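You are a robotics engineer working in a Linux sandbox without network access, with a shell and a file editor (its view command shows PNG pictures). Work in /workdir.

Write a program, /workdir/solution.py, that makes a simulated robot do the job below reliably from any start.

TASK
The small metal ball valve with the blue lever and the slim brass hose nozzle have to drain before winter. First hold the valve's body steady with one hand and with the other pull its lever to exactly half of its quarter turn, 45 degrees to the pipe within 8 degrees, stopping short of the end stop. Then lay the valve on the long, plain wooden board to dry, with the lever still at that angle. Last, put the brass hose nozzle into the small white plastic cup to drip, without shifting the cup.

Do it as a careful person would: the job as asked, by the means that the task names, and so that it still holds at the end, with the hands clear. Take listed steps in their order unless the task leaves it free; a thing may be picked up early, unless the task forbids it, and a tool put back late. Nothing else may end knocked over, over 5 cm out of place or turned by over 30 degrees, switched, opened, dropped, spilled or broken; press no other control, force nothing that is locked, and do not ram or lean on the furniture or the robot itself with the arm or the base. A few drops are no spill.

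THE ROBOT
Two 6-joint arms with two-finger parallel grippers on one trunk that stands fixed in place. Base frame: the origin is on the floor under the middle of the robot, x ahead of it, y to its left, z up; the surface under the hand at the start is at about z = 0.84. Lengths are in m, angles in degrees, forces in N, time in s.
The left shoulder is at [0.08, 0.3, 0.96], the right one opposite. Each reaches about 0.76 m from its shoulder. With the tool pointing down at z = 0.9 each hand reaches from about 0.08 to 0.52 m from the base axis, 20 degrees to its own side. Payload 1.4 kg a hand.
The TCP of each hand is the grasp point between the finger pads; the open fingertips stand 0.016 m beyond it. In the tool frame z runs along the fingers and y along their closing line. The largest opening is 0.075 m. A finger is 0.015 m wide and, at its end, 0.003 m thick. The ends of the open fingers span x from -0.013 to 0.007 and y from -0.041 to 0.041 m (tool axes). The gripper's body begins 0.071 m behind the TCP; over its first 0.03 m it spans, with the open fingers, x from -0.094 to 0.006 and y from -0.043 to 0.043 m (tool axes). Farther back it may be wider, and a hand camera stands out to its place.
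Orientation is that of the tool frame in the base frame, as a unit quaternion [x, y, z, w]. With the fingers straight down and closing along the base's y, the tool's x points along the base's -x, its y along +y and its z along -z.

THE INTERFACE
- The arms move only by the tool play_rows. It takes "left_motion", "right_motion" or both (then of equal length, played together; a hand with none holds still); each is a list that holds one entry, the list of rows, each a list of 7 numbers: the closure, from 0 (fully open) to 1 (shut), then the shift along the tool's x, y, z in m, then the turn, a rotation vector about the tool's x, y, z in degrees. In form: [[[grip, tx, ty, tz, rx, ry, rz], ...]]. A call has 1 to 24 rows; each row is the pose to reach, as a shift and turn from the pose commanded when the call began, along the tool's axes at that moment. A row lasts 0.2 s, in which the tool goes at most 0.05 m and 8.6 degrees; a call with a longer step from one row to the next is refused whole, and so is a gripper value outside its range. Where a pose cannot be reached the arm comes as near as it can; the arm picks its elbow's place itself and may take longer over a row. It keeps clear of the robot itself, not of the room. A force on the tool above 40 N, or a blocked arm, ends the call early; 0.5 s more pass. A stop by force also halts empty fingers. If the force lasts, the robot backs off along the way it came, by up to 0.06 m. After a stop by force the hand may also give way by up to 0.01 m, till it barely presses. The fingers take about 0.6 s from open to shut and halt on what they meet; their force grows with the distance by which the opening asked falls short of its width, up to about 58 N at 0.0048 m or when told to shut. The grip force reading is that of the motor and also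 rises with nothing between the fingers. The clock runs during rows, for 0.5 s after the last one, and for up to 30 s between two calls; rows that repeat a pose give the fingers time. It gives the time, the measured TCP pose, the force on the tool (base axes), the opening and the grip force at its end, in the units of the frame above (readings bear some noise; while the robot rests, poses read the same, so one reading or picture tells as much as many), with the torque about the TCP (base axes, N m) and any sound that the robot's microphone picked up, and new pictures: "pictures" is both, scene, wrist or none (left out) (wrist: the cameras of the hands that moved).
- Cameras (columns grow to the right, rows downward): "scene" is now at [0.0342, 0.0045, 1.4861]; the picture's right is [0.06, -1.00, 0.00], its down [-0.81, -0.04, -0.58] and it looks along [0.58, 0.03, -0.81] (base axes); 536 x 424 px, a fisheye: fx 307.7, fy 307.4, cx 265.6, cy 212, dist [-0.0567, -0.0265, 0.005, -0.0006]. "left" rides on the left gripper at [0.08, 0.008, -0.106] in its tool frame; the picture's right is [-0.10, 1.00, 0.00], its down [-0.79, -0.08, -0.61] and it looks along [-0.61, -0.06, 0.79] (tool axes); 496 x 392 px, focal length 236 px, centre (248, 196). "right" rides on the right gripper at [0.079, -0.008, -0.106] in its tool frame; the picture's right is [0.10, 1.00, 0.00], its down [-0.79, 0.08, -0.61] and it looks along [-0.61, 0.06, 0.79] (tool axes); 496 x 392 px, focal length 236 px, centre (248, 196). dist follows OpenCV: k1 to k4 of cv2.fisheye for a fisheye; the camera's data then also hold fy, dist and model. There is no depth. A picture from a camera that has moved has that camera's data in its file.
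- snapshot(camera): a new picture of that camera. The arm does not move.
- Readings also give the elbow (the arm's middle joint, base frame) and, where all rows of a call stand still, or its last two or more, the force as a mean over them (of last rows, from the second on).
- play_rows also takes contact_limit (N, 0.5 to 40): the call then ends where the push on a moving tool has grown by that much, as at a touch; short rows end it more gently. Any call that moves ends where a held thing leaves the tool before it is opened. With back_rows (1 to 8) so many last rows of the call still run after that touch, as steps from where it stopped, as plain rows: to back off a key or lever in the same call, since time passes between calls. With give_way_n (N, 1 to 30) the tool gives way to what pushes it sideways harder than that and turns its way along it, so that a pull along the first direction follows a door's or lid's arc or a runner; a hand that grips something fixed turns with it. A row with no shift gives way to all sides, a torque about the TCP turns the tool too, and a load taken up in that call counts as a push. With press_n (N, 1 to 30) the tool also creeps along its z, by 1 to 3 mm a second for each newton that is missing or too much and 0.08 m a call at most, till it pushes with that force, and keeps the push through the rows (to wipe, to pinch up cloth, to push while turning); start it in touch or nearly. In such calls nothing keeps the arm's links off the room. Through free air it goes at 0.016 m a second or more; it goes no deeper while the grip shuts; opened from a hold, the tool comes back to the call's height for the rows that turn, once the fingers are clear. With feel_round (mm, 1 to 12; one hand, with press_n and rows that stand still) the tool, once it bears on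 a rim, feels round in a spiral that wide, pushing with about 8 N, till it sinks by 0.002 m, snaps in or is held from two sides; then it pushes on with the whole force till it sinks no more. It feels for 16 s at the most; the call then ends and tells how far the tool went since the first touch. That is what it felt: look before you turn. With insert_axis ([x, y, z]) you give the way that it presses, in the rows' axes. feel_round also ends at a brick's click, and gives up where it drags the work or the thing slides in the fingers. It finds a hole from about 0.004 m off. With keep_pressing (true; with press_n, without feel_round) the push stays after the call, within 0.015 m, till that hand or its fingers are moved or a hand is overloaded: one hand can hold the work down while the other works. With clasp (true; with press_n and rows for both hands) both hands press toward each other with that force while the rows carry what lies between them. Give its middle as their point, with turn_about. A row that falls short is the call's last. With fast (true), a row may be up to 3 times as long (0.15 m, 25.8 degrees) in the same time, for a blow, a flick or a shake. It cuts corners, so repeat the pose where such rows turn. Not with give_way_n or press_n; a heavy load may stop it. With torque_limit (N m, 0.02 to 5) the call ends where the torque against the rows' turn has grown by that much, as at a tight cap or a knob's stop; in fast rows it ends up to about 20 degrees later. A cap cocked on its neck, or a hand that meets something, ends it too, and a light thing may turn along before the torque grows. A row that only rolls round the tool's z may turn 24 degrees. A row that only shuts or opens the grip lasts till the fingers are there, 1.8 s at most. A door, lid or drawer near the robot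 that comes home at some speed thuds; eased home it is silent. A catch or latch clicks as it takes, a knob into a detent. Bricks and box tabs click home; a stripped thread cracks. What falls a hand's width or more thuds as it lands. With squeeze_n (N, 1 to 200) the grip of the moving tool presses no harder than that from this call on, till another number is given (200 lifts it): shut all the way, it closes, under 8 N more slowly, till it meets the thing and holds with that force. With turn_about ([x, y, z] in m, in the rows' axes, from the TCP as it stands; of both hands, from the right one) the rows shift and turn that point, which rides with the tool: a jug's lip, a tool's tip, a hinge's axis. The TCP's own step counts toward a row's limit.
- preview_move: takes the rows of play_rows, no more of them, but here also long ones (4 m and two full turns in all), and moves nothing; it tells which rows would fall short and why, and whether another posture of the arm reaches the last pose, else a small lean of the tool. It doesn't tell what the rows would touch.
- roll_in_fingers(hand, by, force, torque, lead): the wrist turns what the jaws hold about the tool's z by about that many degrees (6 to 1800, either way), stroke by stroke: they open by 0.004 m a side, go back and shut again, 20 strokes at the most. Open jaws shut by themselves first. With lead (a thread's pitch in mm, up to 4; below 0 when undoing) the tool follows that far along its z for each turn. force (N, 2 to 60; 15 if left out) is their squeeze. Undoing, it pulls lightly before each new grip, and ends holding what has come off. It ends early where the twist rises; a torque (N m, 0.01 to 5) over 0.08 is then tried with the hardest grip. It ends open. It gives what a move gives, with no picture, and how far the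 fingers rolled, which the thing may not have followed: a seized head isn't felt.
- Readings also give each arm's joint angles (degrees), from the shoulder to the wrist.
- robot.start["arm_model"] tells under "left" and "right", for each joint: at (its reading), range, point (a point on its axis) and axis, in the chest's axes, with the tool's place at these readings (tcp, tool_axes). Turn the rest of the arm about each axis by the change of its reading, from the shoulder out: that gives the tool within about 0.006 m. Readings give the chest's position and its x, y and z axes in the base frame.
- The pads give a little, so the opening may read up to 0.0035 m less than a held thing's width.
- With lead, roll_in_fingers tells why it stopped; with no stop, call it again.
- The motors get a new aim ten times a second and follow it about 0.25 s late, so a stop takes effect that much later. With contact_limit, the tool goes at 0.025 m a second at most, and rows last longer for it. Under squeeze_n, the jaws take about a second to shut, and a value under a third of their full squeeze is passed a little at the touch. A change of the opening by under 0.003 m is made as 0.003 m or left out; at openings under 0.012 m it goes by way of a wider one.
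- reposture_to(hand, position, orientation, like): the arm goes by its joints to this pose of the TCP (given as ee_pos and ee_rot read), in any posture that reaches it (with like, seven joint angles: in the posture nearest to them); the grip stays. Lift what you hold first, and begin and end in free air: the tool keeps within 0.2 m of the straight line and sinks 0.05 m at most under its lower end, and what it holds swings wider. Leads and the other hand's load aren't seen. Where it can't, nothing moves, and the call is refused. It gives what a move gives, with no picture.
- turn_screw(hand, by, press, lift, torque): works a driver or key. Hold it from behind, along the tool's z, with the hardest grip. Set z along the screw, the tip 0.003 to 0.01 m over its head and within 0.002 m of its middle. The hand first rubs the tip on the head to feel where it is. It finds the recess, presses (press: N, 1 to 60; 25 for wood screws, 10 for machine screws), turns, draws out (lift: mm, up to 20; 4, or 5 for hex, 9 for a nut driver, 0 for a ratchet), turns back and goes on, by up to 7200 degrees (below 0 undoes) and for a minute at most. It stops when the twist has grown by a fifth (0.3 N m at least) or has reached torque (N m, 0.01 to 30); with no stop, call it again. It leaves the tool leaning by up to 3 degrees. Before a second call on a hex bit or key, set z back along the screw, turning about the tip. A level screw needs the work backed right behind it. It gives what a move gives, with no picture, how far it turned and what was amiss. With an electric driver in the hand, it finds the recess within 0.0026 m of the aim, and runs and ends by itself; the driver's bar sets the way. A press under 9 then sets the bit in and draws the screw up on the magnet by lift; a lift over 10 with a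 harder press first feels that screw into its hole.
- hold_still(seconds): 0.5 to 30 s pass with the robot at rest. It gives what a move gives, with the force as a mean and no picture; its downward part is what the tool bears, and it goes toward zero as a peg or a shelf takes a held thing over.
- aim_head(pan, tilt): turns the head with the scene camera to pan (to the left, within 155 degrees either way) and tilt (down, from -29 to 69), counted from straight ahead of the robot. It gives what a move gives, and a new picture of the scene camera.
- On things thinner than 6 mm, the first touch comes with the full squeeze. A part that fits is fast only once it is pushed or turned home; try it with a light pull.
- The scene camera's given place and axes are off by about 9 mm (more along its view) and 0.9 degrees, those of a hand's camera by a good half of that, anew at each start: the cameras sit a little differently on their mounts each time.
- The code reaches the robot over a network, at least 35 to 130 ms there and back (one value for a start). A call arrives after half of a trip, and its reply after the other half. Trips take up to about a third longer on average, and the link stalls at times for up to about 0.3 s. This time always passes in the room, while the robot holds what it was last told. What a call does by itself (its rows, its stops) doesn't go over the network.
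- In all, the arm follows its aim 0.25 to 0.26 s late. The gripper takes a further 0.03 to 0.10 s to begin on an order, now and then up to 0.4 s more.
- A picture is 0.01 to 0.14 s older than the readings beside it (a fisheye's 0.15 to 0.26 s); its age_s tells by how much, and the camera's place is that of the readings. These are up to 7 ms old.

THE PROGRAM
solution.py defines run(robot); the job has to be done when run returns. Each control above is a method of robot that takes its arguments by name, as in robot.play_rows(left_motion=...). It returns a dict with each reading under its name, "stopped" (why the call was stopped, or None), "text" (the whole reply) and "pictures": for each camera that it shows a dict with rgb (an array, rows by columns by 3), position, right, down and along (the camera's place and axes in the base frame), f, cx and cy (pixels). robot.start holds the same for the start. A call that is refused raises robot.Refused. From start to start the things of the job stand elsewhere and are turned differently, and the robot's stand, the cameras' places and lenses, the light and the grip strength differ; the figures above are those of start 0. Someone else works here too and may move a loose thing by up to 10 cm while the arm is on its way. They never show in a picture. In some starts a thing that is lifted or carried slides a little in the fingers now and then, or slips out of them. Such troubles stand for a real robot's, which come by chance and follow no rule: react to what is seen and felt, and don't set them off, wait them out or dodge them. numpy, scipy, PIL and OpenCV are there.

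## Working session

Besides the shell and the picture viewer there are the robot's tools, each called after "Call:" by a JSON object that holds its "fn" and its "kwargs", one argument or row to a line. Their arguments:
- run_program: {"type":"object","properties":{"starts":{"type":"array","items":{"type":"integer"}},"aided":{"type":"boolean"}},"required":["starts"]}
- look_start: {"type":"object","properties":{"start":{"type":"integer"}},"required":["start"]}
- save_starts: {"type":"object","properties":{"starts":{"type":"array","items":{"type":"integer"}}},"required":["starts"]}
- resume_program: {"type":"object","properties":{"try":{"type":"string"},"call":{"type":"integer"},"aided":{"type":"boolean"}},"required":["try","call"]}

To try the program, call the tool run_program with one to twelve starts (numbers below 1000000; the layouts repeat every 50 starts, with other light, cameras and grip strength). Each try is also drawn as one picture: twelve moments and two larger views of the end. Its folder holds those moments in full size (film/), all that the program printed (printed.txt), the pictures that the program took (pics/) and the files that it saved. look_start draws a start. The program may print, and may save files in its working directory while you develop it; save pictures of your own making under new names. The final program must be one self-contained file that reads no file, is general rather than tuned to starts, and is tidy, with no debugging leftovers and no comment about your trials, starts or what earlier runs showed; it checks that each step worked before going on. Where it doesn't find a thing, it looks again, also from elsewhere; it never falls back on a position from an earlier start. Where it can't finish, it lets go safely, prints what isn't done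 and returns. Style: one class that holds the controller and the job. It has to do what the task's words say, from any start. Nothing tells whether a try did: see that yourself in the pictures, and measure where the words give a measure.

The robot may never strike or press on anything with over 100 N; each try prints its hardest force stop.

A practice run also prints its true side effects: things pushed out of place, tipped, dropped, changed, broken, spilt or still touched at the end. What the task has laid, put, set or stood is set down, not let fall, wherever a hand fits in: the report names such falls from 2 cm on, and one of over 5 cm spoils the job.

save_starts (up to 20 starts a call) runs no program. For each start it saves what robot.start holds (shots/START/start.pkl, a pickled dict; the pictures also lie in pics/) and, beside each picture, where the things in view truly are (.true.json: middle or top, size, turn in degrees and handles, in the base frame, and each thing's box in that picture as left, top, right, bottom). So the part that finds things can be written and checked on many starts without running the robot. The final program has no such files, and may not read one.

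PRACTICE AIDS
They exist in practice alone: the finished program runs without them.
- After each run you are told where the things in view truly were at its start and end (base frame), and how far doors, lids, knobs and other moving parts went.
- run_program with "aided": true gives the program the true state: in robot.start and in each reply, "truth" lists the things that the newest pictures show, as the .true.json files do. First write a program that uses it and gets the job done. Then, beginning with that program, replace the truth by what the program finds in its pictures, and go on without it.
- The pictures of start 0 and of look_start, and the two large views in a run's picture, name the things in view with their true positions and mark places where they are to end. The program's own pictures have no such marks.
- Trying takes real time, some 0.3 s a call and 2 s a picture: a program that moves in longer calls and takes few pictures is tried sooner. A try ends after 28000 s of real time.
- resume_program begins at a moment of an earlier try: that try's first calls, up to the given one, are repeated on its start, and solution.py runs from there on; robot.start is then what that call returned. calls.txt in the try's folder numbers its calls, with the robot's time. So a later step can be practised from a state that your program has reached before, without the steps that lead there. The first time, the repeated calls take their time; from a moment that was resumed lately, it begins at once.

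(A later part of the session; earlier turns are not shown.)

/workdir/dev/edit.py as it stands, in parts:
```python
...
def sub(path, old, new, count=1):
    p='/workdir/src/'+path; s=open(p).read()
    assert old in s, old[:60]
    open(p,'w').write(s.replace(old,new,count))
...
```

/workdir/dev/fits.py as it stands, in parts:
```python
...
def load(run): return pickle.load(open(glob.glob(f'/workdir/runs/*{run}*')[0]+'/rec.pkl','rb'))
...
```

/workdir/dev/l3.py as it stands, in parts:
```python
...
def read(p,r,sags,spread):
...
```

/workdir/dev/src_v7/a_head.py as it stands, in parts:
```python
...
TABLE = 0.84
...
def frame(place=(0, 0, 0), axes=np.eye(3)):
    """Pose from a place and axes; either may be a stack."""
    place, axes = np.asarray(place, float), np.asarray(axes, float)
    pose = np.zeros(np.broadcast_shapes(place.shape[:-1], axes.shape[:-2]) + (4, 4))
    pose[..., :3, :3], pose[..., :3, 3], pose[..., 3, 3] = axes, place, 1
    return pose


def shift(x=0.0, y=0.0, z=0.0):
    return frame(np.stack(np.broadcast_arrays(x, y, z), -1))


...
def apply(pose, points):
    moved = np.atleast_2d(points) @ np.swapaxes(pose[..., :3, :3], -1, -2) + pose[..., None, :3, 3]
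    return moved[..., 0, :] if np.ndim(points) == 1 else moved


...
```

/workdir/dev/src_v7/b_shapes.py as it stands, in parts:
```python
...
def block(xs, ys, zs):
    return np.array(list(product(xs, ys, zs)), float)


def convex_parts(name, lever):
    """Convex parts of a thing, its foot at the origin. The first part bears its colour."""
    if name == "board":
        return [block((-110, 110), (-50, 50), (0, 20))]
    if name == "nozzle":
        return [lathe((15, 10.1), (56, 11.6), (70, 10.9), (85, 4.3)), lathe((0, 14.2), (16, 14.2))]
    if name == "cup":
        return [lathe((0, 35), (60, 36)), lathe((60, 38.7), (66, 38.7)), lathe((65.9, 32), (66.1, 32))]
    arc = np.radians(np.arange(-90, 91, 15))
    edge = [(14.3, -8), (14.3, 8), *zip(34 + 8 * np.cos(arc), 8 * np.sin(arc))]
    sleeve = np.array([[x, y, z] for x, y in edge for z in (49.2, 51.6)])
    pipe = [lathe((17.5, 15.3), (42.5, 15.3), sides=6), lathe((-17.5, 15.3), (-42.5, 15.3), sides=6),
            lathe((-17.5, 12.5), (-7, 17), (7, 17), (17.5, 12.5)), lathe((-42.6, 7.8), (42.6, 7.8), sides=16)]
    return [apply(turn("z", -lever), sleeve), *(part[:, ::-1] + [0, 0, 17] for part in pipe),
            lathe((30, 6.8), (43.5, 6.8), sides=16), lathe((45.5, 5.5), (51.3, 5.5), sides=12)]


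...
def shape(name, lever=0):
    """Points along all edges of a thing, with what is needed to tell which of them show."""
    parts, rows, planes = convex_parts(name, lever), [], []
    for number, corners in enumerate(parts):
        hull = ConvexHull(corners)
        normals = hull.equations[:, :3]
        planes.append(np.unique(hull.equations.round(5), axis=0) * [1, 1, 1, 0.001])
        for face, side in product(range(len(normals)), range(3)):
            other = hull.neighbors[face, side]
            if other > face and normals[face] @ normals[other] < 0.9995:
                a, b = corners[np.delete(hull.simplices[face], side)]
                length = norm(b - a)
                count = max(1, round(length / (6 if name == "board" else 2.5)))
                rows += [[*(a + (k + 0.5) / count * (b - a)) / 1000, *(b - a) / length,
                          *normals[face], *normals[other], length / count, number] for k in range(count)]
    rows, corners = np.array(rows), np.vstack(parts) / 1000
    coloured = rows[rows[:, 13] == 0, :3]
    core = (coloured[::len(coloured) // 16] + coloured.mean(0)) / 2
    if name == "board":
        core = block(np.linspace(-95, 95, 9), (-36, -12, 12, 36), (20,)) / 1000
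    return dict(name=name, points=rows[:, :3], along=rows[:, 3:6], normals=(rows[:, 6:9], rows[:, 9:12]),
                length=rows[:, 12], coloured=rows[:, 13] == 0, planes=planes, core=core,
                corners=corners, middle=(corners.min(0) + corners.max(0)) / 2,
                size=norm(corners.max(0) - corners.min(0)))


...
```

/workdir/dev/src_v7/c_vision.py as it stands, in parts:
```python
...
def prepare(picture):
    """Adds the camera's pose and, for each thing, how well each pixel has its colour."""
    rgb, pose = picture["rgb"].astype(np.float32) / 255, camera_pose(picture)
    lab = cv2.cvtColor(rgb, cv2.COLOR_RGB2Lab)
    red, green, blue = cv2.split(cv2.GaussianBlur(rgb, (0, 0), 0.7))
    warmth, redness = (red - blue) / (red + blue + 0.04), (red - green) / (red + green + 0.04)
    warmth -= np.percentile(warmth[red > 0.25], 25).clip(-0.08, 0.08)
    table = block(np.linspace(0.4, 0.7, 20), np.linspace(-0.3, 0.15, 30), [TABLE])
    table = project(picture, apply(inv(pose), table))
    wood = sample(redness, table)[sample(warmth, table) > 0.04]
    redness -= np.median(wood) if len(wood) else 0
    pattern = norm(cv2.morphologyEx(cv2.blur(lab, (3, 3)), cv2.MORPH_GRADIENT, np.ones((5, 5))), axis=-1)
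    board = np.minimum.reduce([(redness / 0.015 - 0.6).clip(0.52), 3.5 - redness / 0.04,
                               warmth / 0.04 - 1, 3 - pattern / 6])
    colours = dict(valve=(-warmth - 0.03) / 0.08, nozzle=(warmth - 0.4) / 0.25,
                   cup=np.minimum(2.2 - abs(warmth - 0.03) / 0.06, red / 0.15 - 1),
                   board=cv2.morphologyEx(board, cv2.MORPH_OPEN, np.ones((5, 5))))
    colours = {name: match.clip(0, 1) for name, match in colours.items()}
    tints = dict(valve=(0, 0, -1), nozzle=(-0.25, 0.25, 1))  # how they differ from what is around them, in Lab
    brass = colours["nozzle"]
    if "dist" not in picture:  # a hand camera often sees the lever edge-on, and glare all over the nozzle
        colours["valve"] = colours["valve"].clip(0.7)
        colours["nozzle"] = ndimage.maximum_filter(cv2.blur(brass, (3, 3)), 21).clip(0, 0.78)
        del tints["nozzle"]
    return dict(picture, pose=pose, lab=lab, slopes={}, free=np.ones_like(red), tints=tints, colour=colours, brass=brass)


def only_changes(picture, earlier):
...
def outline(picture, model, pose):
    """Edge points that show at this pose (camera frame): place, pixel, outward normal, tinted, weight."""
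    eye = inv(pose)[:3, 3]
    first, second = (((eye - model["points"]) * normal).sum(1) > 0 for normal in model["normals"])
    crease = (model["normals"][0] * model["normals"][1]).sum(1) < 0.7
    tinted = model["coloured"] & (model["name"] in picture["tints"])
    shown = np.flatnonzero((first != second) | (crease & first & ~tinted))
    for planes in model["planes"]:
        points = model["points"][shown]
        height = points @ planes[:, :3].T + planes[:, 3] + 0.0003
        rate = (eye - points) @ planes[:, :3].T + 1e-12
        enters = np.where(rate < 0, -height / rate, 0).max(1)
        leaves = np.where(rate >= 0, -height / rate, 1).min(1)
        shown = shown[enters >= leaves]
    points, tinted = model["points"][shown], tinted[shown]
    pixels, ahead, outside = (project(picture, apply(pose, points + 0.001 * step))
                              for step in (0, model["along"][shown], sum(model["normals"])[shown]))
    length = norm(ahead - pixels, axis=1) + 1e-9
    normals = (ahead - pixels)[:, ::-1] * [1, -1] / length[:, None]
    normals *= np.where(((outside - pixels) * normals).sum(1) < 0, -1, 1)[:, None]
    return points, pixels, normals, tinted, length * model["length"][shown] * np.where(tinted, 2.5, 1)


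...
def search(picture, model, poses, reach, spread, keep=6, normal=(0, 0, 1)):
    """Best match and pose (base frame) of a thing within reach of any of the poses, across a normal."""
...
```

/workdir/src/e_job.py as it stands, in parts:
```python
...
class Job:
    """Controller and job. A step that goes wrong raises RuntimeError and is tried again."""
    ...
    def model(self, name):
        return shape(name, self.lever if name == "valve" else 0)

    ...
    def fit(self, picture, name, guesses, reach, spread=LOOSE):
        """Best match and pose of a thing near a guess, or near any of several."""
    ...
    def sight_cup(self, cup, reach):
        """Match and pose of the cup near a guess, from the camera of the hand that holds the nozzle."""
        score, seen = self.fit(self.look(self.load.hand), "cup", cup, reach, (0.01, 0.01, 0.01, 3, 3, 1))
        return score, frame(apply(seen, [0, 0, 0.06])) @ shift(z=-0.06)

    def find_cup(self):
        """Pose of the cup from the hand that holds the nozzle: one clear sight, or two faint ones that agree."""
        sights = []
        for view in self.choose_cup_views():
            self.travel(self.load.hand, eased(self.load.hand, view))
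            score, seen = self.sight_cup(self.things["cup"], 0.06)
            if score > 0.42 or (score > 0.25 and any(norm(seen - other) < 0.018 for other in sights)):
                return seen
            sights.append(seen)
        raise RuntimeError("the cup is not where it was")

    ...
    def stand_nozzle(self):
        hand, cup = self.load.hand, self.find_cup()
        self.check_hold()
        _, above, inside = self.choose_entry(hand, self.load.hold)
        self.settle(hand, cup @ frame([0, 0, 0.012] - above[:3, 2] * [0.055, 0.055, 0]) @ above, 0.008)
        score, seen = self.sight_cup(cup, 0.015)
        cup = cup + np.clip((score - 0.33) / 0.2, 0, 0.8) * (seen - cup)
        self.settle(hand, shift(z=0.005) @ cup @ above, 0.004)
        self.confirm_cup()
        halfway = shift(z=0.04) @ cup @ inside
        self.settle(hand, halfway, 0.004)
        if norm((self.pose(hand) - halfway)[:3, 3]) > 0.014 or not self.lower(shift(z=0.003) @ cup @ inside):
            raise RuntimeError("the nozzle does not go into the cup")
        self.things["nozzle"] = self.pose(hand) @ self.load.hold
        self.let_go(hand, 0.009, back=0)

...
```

View /workdir/pics/m.png

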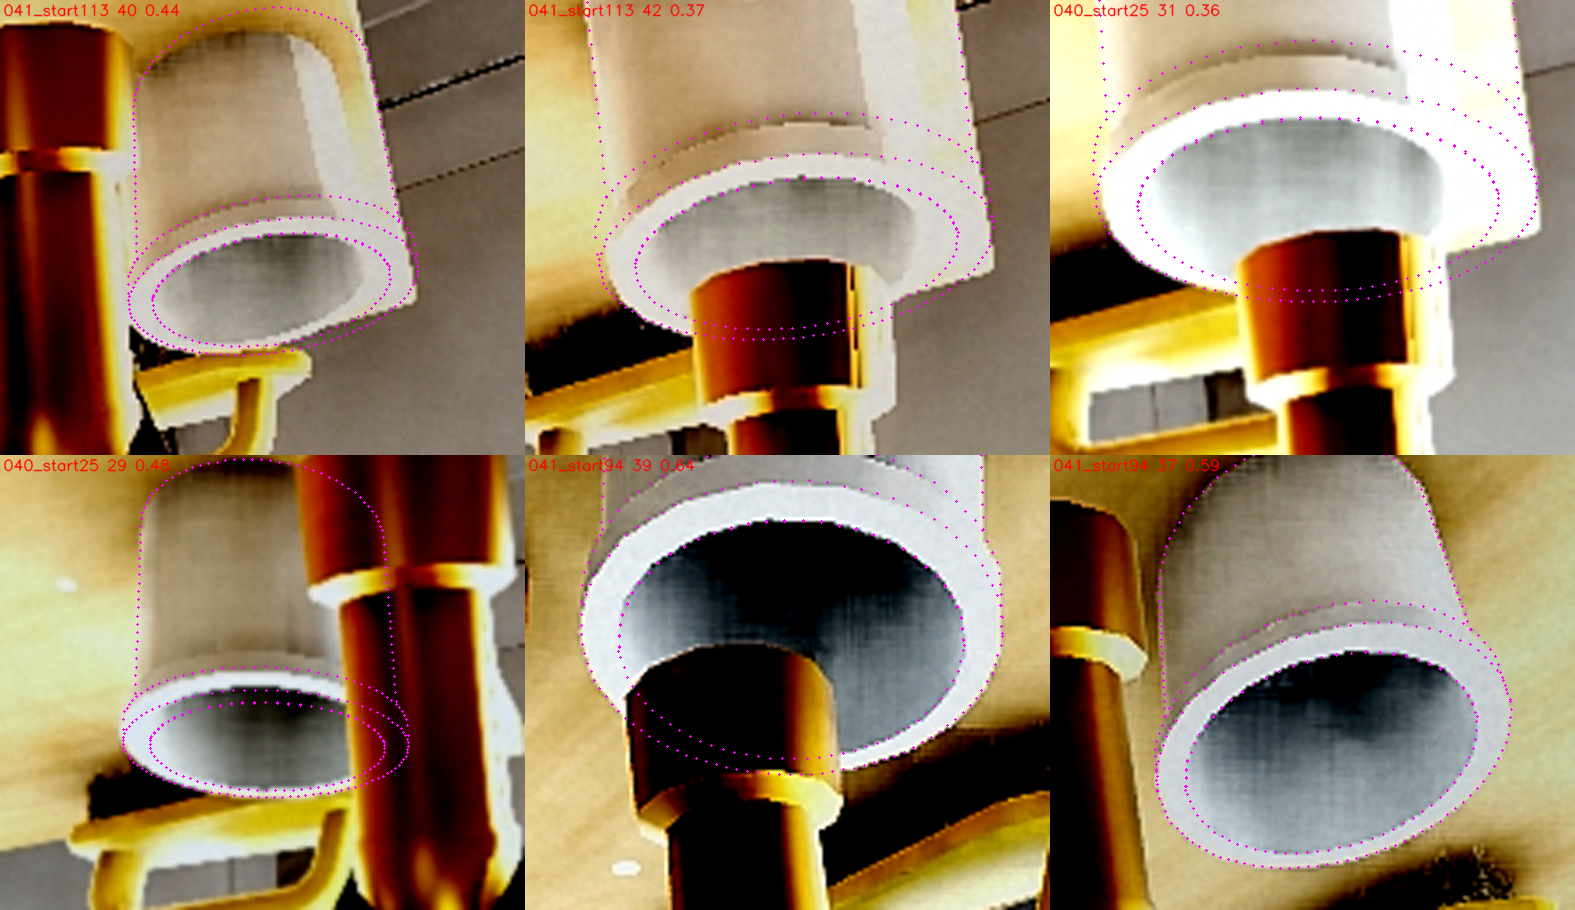

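```bash
cd /workdir && cat > dev/cupset.py <<'EOF'
import os,sys,glob,pickle
exec(open('/workdir/dev/fits.py').read().split("if __name__")[0])
D=[]
for d in sorted(glob.glob('/workdir/runs/0[2-9]*')):
    if d.split('/')[-1][:3]<'022': continue
    try: R=pickle.load(open(d+'/rec.pkl','rb'))
    except Exception: continue
    for i,r in enumerate(R):
        if r['name']!='cup' or 'dist' in r['pic'] or 'stand_nozzle' not in r['where'] or not r.get('truth'): continue
        T={t['name']:t for t in r['truth']}
        if 'mixing cup' not in T or 'hose nozzle' not in T: continue
        hs=[(abs(j-i-.4),q) for j,q in enumerate(R) if q['name']=='nozzle' and 'check_hold' in q['where'] and 'stand_nozzle' in q['where']]
        tk=[q for q in R[:i] if q['name']=='nozzle' and q['where'][-1]=='take']
        if not hs or not tk or r['poses'] is None: continue
        gap,h=min(hs,key=lambda x:x[0])
        if gap>2.5: continue
        hold=inv(h['pic']['tool'])@h['pose']; M=shape('nozzle')['middle']
        tt={t['name']:t for t in tk[-1]['truth'] or []}
        if 'hose nozzle' not in tt: continue
        level=apply(tk[-1]['pose'],M)[2]-tt['hose nozzle']['centre'][2]
        ref=apply(r['pic']['tool']@hold,M)+np.array(T['mixing cup']['centre'])-T['hose nozzle']['centre']-[0,0,.033]
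        D.append(dict(run=d.split('/')[-1],i=i,pic=r['pic'],free=r['free'],guess=r['poses'][len(r['poses'])//2],first='find_cup' in r['where'],ref=ref,level=level,score=r['score'],pose=r['pose'],args=r['args']))
pickle.dump(D,open('/workdir/dev/cupset.pkl','wb'))
for first in (True,False):
    S=[d for d in D if d['first']==first]
    e=np.array([apply(d['pose'],[0,0,.06])-[0,0,.06]-d['ref'] for d in S])*1000
    z=np.array([d['ref'][2]-.84 for d in S])*1000; lv=np.array([d['level'] for d in S])*1000
    print(first,len(S),'xy err pct',np.percentile(np.hypot(e[:,0],e[:,1]),[50,75,90,100]).round(1),'ref z-840: %.1f +- %.1f'%(z.mean(),z.std()),'minus level: %.1f +- %.1f'%((z-lv).mean(),(z-lv).std()),'level %.1f +- %.1f'%(lv.mean(),lv.std()))
    ok=np.array([d['score']>.5 for d in S]); zz=np.array([apply(d['pose'],[0,0,.06])[2]-.9 for d in S])*1000
    print('   good fits',ok.sum(),'seen z %.1f +- %.1f'%(zz[ok].mean(),zz[ok].std()),'minus level %.1f +- %.1f'%((zz-lv)[ok].mean(),(zz-lv)[ok].std()),'err',e[ok].mean(0).round(1),e[ok].std(0).round(1))
EOF
time python3 dev/cupset.py
```

```text
True 37 xy err pct [ 4.3  8.4 10.6 71.6] ref z-840: 2.1 +- 5.6 minus level: -2.8 +- 5.5 level 5.0 +- 8.9
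   good fits 28 seen z 6.7 +- 9.3 minus level 0.8 +- 3.2 err [-1.5  0.3  3.9] [3.6 4.6 6. ]
False 51 xy err pct [   5.     7.6   23.2 1279.8] ref z-840: -45.7 +- 199.4 minus level: -50.5 +- 197.6 level 4.8 +- 8.4
   good fits 26 seen z 6.8 +- 10.4 minus level 1.5 +- 7.1 err [ 0.3 -0.5  1.8] [3.6 2.8 2.4]
real	0m3.875s
user	0m0.928s
sys	0m2.414s
```

```bash
cd /workdir && cat > dev/cupvar.py <<'EOF'
import os; os.environ['OMP_NUM_THREADS']='1'; os.environ['OPENBLAS_NUM_THREADS']='1'
import sys,glob,pickle
exec(''.join(open('/workdir/src/'+f).read() for f in ('a_head.py','b_shapes.py','c_vision.py','d_arm.py','e_job.py')))
from multiprocessing import Pool
D=[d for d in pickle.load(open('/workdir/dev/cupset.pkl','rb')) if norm(d['ref']-d['guess'][:3,3])<.06]
M0=shape('cup'); M1=dict(M0,coloured=(abs(norm(M0['points'][:,:2],axis=1)-.032)<.001))
job=Job.__new__(Job); job.lever=0
V=[(pol,pr) for pol in (0,1) for pr in (None,0.003,0.0015)]
def one(d):
    out=[]
    for pol,pr in V:
        p=prepare(d['pic']); p.update(pose=d['pic']['pose'],free=d['free'].astype(np.float32))
        M=M1 if pol else M0
        if pol: p['tints']['cup']=(1,0,0) if sys.argv[1]=='+' else (-1,0,0)
        reach=.06 if d['first'] else .02
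        if pr is None:
            job.model=lambda n:M; s,T=job.fit(p,'cup',d['guess'],reach*(1 if d['first'] else .75),(0.01,0.01,0.01,3,3,1))
        else:
            g=frame([*d['guess'][:2,3],TABLE+d['level']+.001]); s,T=search(p,M,[g],reach,(0.01,0.01,pr,3,3,1))
        out.append([s,*(apply(T,[0,0,.06])-[0,0,.06]-d['ref'])*1000])
    return out
if __name__=='__main__':
    with Pool(2) as P: O=np.array(P.map(one,D))
    first=np.array([d['first'] for d in D]); e=np.hypot(O[...,1],O[...,2])
    for f in (True,False):
        print('first' if f else 'second',(first==f).sum())
        for k,v in enumerate(V): print('  ',v,'err',np.percentile(e[first==f,k],[50,75,90,100]).round(1),'>10:',(e[first==f,k]>10).sum(),'score',np.percentile(O[first==f,k,0],[0,10,50]).round(2))
    for d,o,x in zip(D,O,e):
        if x.max()>11: print(d['run'],d['i'],'F' if d['first'] else 's','lv%d'%(d['level']*1000),*['%.2f/%2.0f'%(a,b) for a,b in zip(o[:,0],x)])
EOF
time python3 dev/cupvar.py -
```

```text
first 37
   (0, None) err [ 4.3  8.4 10.6 71.6] >10: 5 score [0.19 0.44 0.58]
   (0, 0.003) err [ 4.4  8.3  9.9 58.4] >10: 3 score [0.17 0.43 0.58]
   (0, 0.0015) err [ 4.8  7.7  9.9 58.7] >10: 4 score [0.17 0.43 0.58]
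   (1, None) err [ 4.1  7.6  9.7 52.3] >10: 4 score [0.19 0.4  0.55]
   (1, 0.003) err [ 4.3  7.7  9.7 72.8] >10: 4 score [0.14 0.39 0.55]
   (1, 0.0015) err [ 4.5  6.7  9.6 73.2] >10: 3 score [0.14 0.39 0.55]
second 48
   (0, None) err [ 5.   7.4 24.1 62.6] >10: 9 score [0.1  0.18 0.51]
   (0, 0.003) err [ 5.2  7.5 12.1 23.3] >10: 7 score [0.04 0.11 0.48]
   (0, 0.0015) err [ 5.7  7.7 13.2 23.4] >10: 10 score [0.04 0.11 0.48]
   (1, None) err [ 4.9  7.4 20.2 42.3] >10: 7 score [0.12 0.17 0.5 ]
   (1, 0.003) err [ 4.9  6.7 11.1 37.7] >10: 5 score [0.03 0.14 0.48]
   (1, 0.0015) err [ 5.3  7.4 13.2 37.6] >10: 9 score [0.03 0.15 0.46]
033_start17 112 s lv10 0.21/37 0.21/23 0.21/23 0.19/36 0.20/38 0.20/38
033_start17 113 s lv10 0.54/ 1 0.45/ 9 0.41/13 0.52/ 1 0.52/ 1 0.27/13
033_start23 52 s lv-2 0.57/ 3 0.32/ 6 0.31/ 7 0.55/ 3 0.18/ 9 0.17/13
033_start23 53 s lv-2 0.62/ 1 0.04/13 0.04/13 0.58/ 1 0.03/14 0.03/14
033_start24 75 s lv3 0.23/43 0.22/ 5 0.19/ 8 0.33/42 0.14/26 0.15/26
033_start24 94 s lv3 0.16/63 0.22/22 0.23/20 0.12/31 0.21/22 0.21/21
034_start40 67 F lv-4 0.19/72 0.17/58 0.17/59 0.19/52 0.14/73 0.14/73
034_start70 39 s lv4 0.10/ 8 0.10/13 0.11/12 0.16/ 2 0.16/ 3 0.16/ 3
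034_start72 42 s lv2 0.21/ 3 0.23/12 0.22/10 0.21/ 3 0.21/ 3 0.21/ 3
035_start25 32 s lv18 0.37/26 0.11/11 0.11/10 0.18/24 0.16/ 6 0.16/ 6
035_start48 51 F lv-3 0.50/11 0.50/11 0.50/10 0.43/11 0.43/10 0.44/10
035_start48 53 s lv-3 0.20/ 6 0.11/ 8 0.11/14 0.15/13 0.14/ 1 0.13/11
039_start44 37 F lv15 0.51/10 0.52/10 0.52/11 0.46/10 0.46/10 0.46/11
039_start44 39 s lv15 0.35/12 0.29/ 5 0.29/ 4 0.43/10 0.43/10 0.43/10
040_start25 31 s lv17 0.36/35 0.36/ 4 0.35/ 5 0.43/ 8 0.43/ 7 0.43/ 4
040_start25 36 F lv17 0.53/18 0.54/18 0.54/18 0.50/18 0.50/18 0.51/18
040_start25 38 s lv17 0.50/17 0.50/17 0.50/18 0.49/19 0.49/19 0.49/19
041_start113 40 F lv6 0.44/18 0.41/ 8 0.40/ 8 0.49/ 2 0.48/ 3 0.48/ 3
041_start113 42 s lv6 0.37/23 0.35/ 8 0.32/ 3 0.33/23 0.42/ 4 0.40/ 5
real	0m19.768s
user	0m36.733s
sys	0m0.801s
```

```bash
cd /workdir && python3 - <<'EOF'
import sys; sys.path.insert(0,'dev')
from edit import *
sub('b_shapes.py','''    if name == "board":
        core = block(np.linspace(-95, 95, 9), (-36, -12, 12, 36), (20,)) / 1000
''','''    if name == "board":
        core = block(np.linspace(-95, 95, 9), (-36, -12, 12, 36), (20,)) / 1000
    tinted = rows[:, 13] == (2 if name == "cup" else 0)  # of the cup it is the mouth that stands out
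''')
sub('b_shapes.py','coloured=rows[:, 13] == 0, planes','tinted=tinted, planes')
sub('c_vision.py','tinted = model["coloured"] &','tinted = model["tinted"] &')
sub('c_vision.py','''        del tints["nozzle"]
''','''        tints = dict(valve=tints["valve"], cup=(-1, 0, 0))
''')
EOF
cat > dev/cupvar2.py <<'EOF'
import os; os.environ['OMP_NUM_THREADS']='1'; os.environ['OPENBLAS_NUM_THREADS']='1'
import sys,glob,pickle
exec(''.join(open('/workdir/src/'+f).read() for f in ('a_head.py','b_shapes.py','c_vision.py','d_arm.py','e_job.py')))
from multiprocessing import Pool
D=[d for d in pickle.load(open('/workdir/dev/cupset.pkl','rb')) if norm(d['ref']-d['guess'][:3,3])<.06]
PAIRS=[(a,b) for a,b in zip(D,D[1:]) if a['first'] and not b['first'] and a['run']==b['run'] and b['i']-a['i']<=2]
job=Job.__new__(Job); job.lever=0
V=[(0,.01,.01,.015),(1,.01,.01,.015),(1,.004,.004,.015),(1,.004,.004,.01),(2,.004,.004,.015),(2,.003,.003,.015)]
def P(d):
    p=prepare(d['pic']); p.update(pose=d['pic']['pose'],free=d['free'].astype(np.float32)); return p
top=lambda T: frame(apply(T,[0,0,.06]))@shift(z=-.06)
def one(ab):
    a,b=ab; out=[]; pa,pb=P(a),P(b)
    for lv,z1,z2,reach in V:
        g=frame([*a['guess'][:2,3],TABLE+a['level']*(lv>0)])
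        if lv==2: s1,T1=search(pa,shape('cup'),[g],.06,(.01,.01,z1,3,3,1))
        else: s1,T1=job.fit(pa,'cup',g,.06,(.01,.01,z1,3,3,1))
        T1=top(T1); s2,T2=job.fit(pb,'cup',T1,reach,(.01,.01,z2,3,3,1)); T2=top(T2)
        out.append([s1,s2,*(T1[:3,3]-b['ref'])*1000,*(T2[:3,3]-b['ref'])*1000])
    return out
if __name__=='__main__':
    with Pool(2) as Q: O=np.array(Q.map(one,PAIRS))
    print(len(O)); H=lambda e: np.percentile(np.hypot(e[:,0],e[:,1]),[50,75,90,100]).round(1)
    for k,v in enumerate(V):
        o=O[:,k]; e1,e2=o[:,2:5],o[:,5:8]
        print(v,'first',H(e1),'second',H(e2),'score',np.percentile(o[:,0],[0,10,50]).round(2))
        for lo,sp,mx in ((.33,.2,.8),(.25,.2,.8),(.25,.3,.7),(.3,.15,1)):
            w=np.clip((o[:,1:2]-lo)/sp,0,mx); print('     blend',lo,sp,mx,H(e1+w*(e2-e1)))
    for (a,b),o in zip(PAIRS,O):
        if np.hypot(o[:,2],o[:,3]).max()>11 or o[:,0].min()<.43: print(a['run'],*['%.2f/%2.0f,%.2f/%2.0f '%(x[0],np.hypot(*x[2:4]),x[1],np.hypot(*x[5:7])) for x in o])
EOF
time python3 dev/cupvar2.py
```

```text
35
(0, 0.01, 0.01, 0.015) first [ 6.2  9.9 12.4 17.6] second [ 4.6  6.6  8.3 19.1] score [0.38 0.44 0.56]
     blend 0.33 0.2 0.8 [ 4.7  7.1 10.1 18.6]
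     blend 0.25 0.2 0.8 [ 4.7  7.1  9.2 18.6]
     blend 0.25 0.3 0.7 [ 4.7  7.3  9.6 18.4]
     blend 0.3 0.15 1 [ 4.9  6.9  9.3 19.1]
(1, 0.01, 0.01, 0.015) first [ 6.   9.8 12.5 17.5] second [ 4.6  6.5  8.  19.1] score [0.38 0.44 0.56]
     blend 0.33 0.2 0.8 [ 4.7  7.1 10.1 18.6]
     blend 0.25 0.2 0.8 [ 4.7  6.9  8.4 18.6]
     blend 0.25 0.3 0.7 [ 4.7  7.2  9.5 18.4]
     blend 0.3 0.15 1 [ 5.   6.6  8.6 19.1]
(1, 0.004, 0.004, 0.015) first [ 6.   9.9 12.4 17.8] second [ 4.4  6.5  8.  19.2] score [0.38 0.44 0.56]
     blend 0.33 0.2 0.8 [ 4.8  7.  10.1 18.5]
     blend 0.25 0.2 0.8 [ 4.8  7.   9.  18.5]
     blend 0.25 0.3 0.7 [ 4.8  7.2  9.5 18.2]
     blend 0.3 0.15 1 [ 5.   6.7  9.1 19.2]
(1, 0.004, 0.004, 0.01) first [ 6.   9.9 12.4 17.8] second [ 4.5  6.6  8.  19.1] score [0.38 0.44 0.56]
     blend 0.33 0.2 0.8 [ 4.8  7.1 10.1 18.4]
     blend 0.25 0.2 0.8 [ 4.8  7.1  9.  18.4]
     blend 0.25 0.3 0.7 [ 4.8  7.3  9.5 18.1]
     blend 0.3 0.15 1 [ 5.   6.8  9.2 19.1]
(2, 0.004, 0.004, 0.015) first [ 6.1  9.9 12.4 17.6] second [ 4.3  6.5  8.2 19.1] score [0.38 0.44 0.56]
     blend 0.33 0.2 0.8 [ 4.6  7.1 10.1 18.6]
     blend 0.25 0.2 0.8 [ 4.6  7.1  8.5 18.6]
     blend 0.25 0.3 0.7 [ 4.6  7.3  9.5 18.4]
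     blend 0.3 0.15 1 [ 4.9  7.   8.7 19.1]
(2, 0.003, 0.003, 0.015) first [ 6.2  9.9 12.3 17.8] second [ 5.   6.3  7.3 19.1] score [0.38 0.44 0.56]
     blend 0.33 0.2 0.8 [ 4.6  7.  10.1 18.6]
     blend 0.25 0.2 0.8 [ 4.6  7.   8.8 18.6]
     blend 0.25 0.3 0.7 [ 4.6  7.2  9.5 18.4]
     blend 0.3 0.15 1 [ 5.   6.9  8.9 19.1]
034_start40 0.38/ 7,0.13/ 5  0.38/ 7,0.13/ 5  0.38/ 6,0.13/ 4  0.38/ 6,0.13/ 5  0.38/ 7,0.13/ 4  0.38/ 7,0.13/ 4 
034_start72 0.39/ 4,0.21/ 3  0.39/ 4,0.21/ 3  0.40/ 3,0.21/ 3  0.40/ 3,0.21/ 3  0.38/ 5,0.21/ 3  0.38/ 4,0.21/ 3 
035_start37 0.64/12,0.40/ 7  0.64/12,0.40/ 7  0.64/12,0.40/ 7  0.64/12,0.40/ 7  0.64/12,0.40/ 7  0.64/12,0.40/ 7 
035_start48 0.43/13,0.15/13  0.43/13,0.15/13  0.43/12,0.14/ 9  0.43/12,0.15/13  0.43/13,0.14/13  0.43/12,0.14/ 6 
039_start36 0.40/ 9,0.47/ 5  0.40/ 9,0.47/ 5  0.40/ 8,0.47/ 5  0.40/ 8,0.47/ 5  0.40/ 9,0.47/ 5  0.40/ 9,0.47/ 5 
039_start42 0.49/12,0.42/ 7  0.49/12,0.42/ 7  0.49/12,0.42/ 7  0.49/12,0.42/ 7  0.49/12,0.42/ 7  0.49/12,0.42/ 7 
039_start44 0.46/18,0.43/10  0.46/17,0.43/10  0.46/18,0.43/10  0.46/18,0.43/10  0.46/18,0.43/10  0.46/18,0.43/10 
040_start25 0.62/11,0.43/ 8  0.62/11,0.43/ 6  0.62/11,0.43/ 7  0.62/11,0.43/ 7  0.62/10,0.43/ 8  0.62/10,0.43/ 7 
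040_start25 0.51/17,0.49/19  0.51/17,0.49/19  0.51/16,0.49/19  0.51/16,0.49/19  0.51/17,0.49/19  0.51/17,0.49/19 
041_start94 0.56/14,0.65/ 8  0.56/14,0.65/ 8  0.56/14,0.65/ 8  0.56/14,0.65/ 8  0.56/14,0.65/ 9  0.56/14,0.65/ 8 
real	0m17.242s
user	0m29.053s
sys	0m0.435s
```

```bash
cd /workdir && python3 - <<'EOF'
import sys; sys.path.insert(0,'dev')
from edit import *
sub('e_job.py','''"cup", cup, reach, (0.01, 0.01, 0.01, 3, 3, 1))''','''"cup", cup, reach, (0.01, 0.01, 0.004, 3, 3, 1))''')
sub('e_job.py','''            score, seen = self.sight_cup(self.things["cup"], 0.06)
            if score > 0.42 or''','''            score, seen = self.sight_cup(shift(z=self.load.level) @ self.things["cup"], 0.06)
            if score > 0.4 or''')
sub('e_job.py','''np.clip((score - 0.33) / 0.2, 0, 0.8) * (seen - cup)''','''np.clip((score - 0.25) / 0.2, 0, 0.85) * (seen - cup)  # the clearer, the more it counts''')
EOF
sed -n '138,225p' runs/041_start98/log.txt | grep -v "^ *\. \|head_error" | cut -c1-130
```

```text
    fit24 nozzle 0.51 [687 -36 856|0 1 -1] d [9, -7, 16]
    fit25 nozzle 0.51 [687 -36 856|0 1 -1] d [9, -7, 2]
    = find [687 -36 856|0 1 -1]
    choose_grasp <nozzle left c2.09 o75 D [0 0 63|150 65 180]>
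    > take <nozzle left c2.09 o75 D [0 0 63|150 65 180]> [687 -36 856|0 1 -1] t=130 #79
      travel l [649 -12 955|153 65 -176] miss [2, -2, 4] clear 39 #80 F [-11, 6, -1]
      fit26 nozzle 0.49 [686 -37 855|0 -1 -4] d [-3, 1, -1]
      settle l [664 -20 927|158 68 -172] miss [-1, -1, 0] clear 12 #82 F [-8, 6, 1]
      fit27 nozzle 0.49 [689 -38 854|0 -1 -3] d [3, -1, -1]
      settle l [687 -34 917|155 67 -175] miss [1, 0, 0] clear 12 #84 F [-1, 1, 0]
      fit28 nozzle 0.51 [685 -35 854|0 -1 -3] d [-3, 3, 1]
      settle l [684 -32 917|156 67 -173] miss [1, 0, 2] clear 19 #88 F [-6, 4, -3]
         TRUE hose nozzle ([0.69, -0.028, 0.883], 7.0, 1)
      grip l 0.0161 5.4
         TRUE hose nozzle ([0.689, -0.028, 0.883], 9.0, 1)
      grip l 0.0151 48.6
         TRUE hose nozzle ([0.691, -0.026, 0.914], 11.0, 4)
      ! drain_nozzle/pick/take: RuntimeError('the nozzle slipped')
> recover t=147 #91
  > lower [684 -31 938|0 0 0] t=148 #92
       TRUE hose nozzle ([0.688, -0.024, 0.894], 11.0, 4)
       TRUE hose nozzle ([0.69, -0.025, 0.886], 11.0, 4)
       TRUE hose nozzle ([0.693, -0.027, 0.883], 11.0, 4)
       TRUE hose nozzle ([0.695, -0.028, 0.883], 11.0, 4)
       TRUE hose nozzle ([0.697, -0.029, 0.883], 11.0, 4)
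       TRUE hose nozzle ([0.698, -0.03, 0.883], 11.0, 4)
       TRUE hose nozzle ([0.692, -0.027, 0.884], 11.0, 5)
  = lower True
     TRUE hose nozzle ([0.691, -0.024, 0.883], 11.0, 0)
  grip l 0.0132 0.0
  grip l 0.0322 0.0
> drain_nozzle t=161 #102
  > nozzle_in_cup t=161 #102
    > survey cup t=161 #102
      travel l [330 360 1030|180 10 180] miss [2, 0, -2] clear 170 #103 F [5, 0, 3]
      fit29 cup 0.70 [609 133 840|0 0 0] d [19, -27, 0]
      fit30 cup 0.73 [609 133 840|48 0 0] d [0, 0, 0]
    board[500 -46 840|99 0 0] cup[609 133 840|48 0 0] valve[508 -51 860|84 0 0] nozzle[688 -35 840|0 0 0]
  = nozzle_in_cup False
  > survey nozzle cup t=166 #105
    fit31 nozzle 0.69 [685 -29 840|0 0 0] d [15, 51, 0]
    fit32 cup 0.71 [609 133 840|0 0 0] d [19, -27, 0]
    fit33 cup 0.73 [609 133 840|48 0 0] d [0, 0, 0]
  board[500 -46 840|99 0 0] cup[609 133 840|48 0 0] valve[508 -51 860|84 0 0] nozzle[685 -29 840|0 0 0]
  > pick nozzle t=168 #107
    choose_grasp <nozzle left c1.09 o75 D [0 0 63|140 65 180]>
    travel l [626 20 964|140 65 -180] miss [-3, 4, 5] clear 37 #108 F [-2, 1, 1]
    fit34 nozzle 0.50 [688 -33 855|0 1 -2] d [3, -3, 15]
    fit35 nozzle 0.50 [688 -33 855|0 1 -2] d [3, -3, 1]
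    = find [688 -33 855|0 1 -2]
    choose_grasp <nozzle left c1.50 o75 D [0 0 63|140 65 180]>
    > take <nozzle left c1.50 o75 D [0 0 63|140 65 180]> [688 -33 855|0 1 -2] t=174 #109
      travel l [654 -2 954|144 66 -176] miss [1, -3, 2] clear 16 #110 F [-12, 6, -1]
      fit36 nozzle 0.52 [685 -33 855|0 0 -3] d [-3, 2, -1]
      settle l [667 -14 927|145 67 -175] miss [0, -1, -4] clear 15 #114 F [4, -1, 1]
      fit37 nozzle 0.53 [686 -31 855|0 0 -2] d [1, 1, 0]
      settle l [686 -28 917|144 67 -176] miss [0, 0, -1] clear 14 #117 F [-8, 4, 0]
      fit38 nozzle 0.59 [685 -31 854|0 0 -3] d [-1, 0, -1]
      settle l [684 -28 917|144 67 -176] miss [1, 0, 0] clear 13 #118 F [-8, 4, 0]
         TRUE hose nozzle ([0.692, -0.024, 0.883], 11.0, 0)
      grip l 0.0175 5.9
      grip l 0.0167 50.2
      ~ STOP stopped in row 7 (left hand): the held thing left the tool; the commanded pose is now the measured one
         TRUE hose nozzle ([0.688, -0.031, 0.882], -1.0, 0)
      ! drain_nozzle/pick/take: RuntimeError('the nozzle slipped')
> recover t=190 #121
  grip l 0.04 0.2
  travel l [330 360 1030|180 10 180] miss [7, 1, 3] clear 175 #125 F [5, 0, 2]
> drain_nozzle t=200 #125
  > nozzle_in_cup t=200 #125
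    > survey cup t=200 #125
      fit39 cup 0.71 [609 133 840|0 0 0] d [19, -27, 0]
      fit40 cup 0.73 [609 133 840|42 0 0] d [0, 0, 0]
```

```bash
cd /workdir && python3 - <<'EOF'
import sys; sys.path.insert(0,'dev')
from edit import *
sub('e_job.py','''        cup = cup + np.clip((score - 0.25) / 0.2, 0, 0.85) * (seen - cup)  # the clearer, the more it counts
''','''        cup = cup + np.clip((score - 0.25) / 0.2, 0, 0.85) * (seen - cup)  # a clearer sight counts for more
''')
sub('c_vision.py','''    return dict(picture, pose=pose, lab=lab, slopes={}, free=np.ones_like(red), tints=tints, colour=colours, brass=brass)
''','''    return dict(picture, pose=pose, lab=lab, slopes={}, free=np.ones_like(red),
                tints=tints, colour=colours, brass=brass)
''')
EOF
dev/build.sh && awk 'length>120{print FILENAME": "FNR": "length}' solution.py; python3 -m pyflakes solution.py 2>&1 | head; sed -n 270,280p src/e_job.py; dev/build.sh dev/dbg.py
```

```text
python3.13: No module named pyflakes
            self.false_leads[name].append(places[0])
        return best > 0.35

    def survey(self, *names):
        """Finds things on the table. What the head is not sure of, or sees upset, a hand looks at."""
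        self.entry_costs.clear()
        former = dict(self.things)
        belief = {name: 0.0 for name in names if not self.load or name != self.load.name}
        for picture in self.overviews():
            for name in [name for name in belief if belief[name] < SURE[name]]:
                score, pose = self.spot(picture, name)
```

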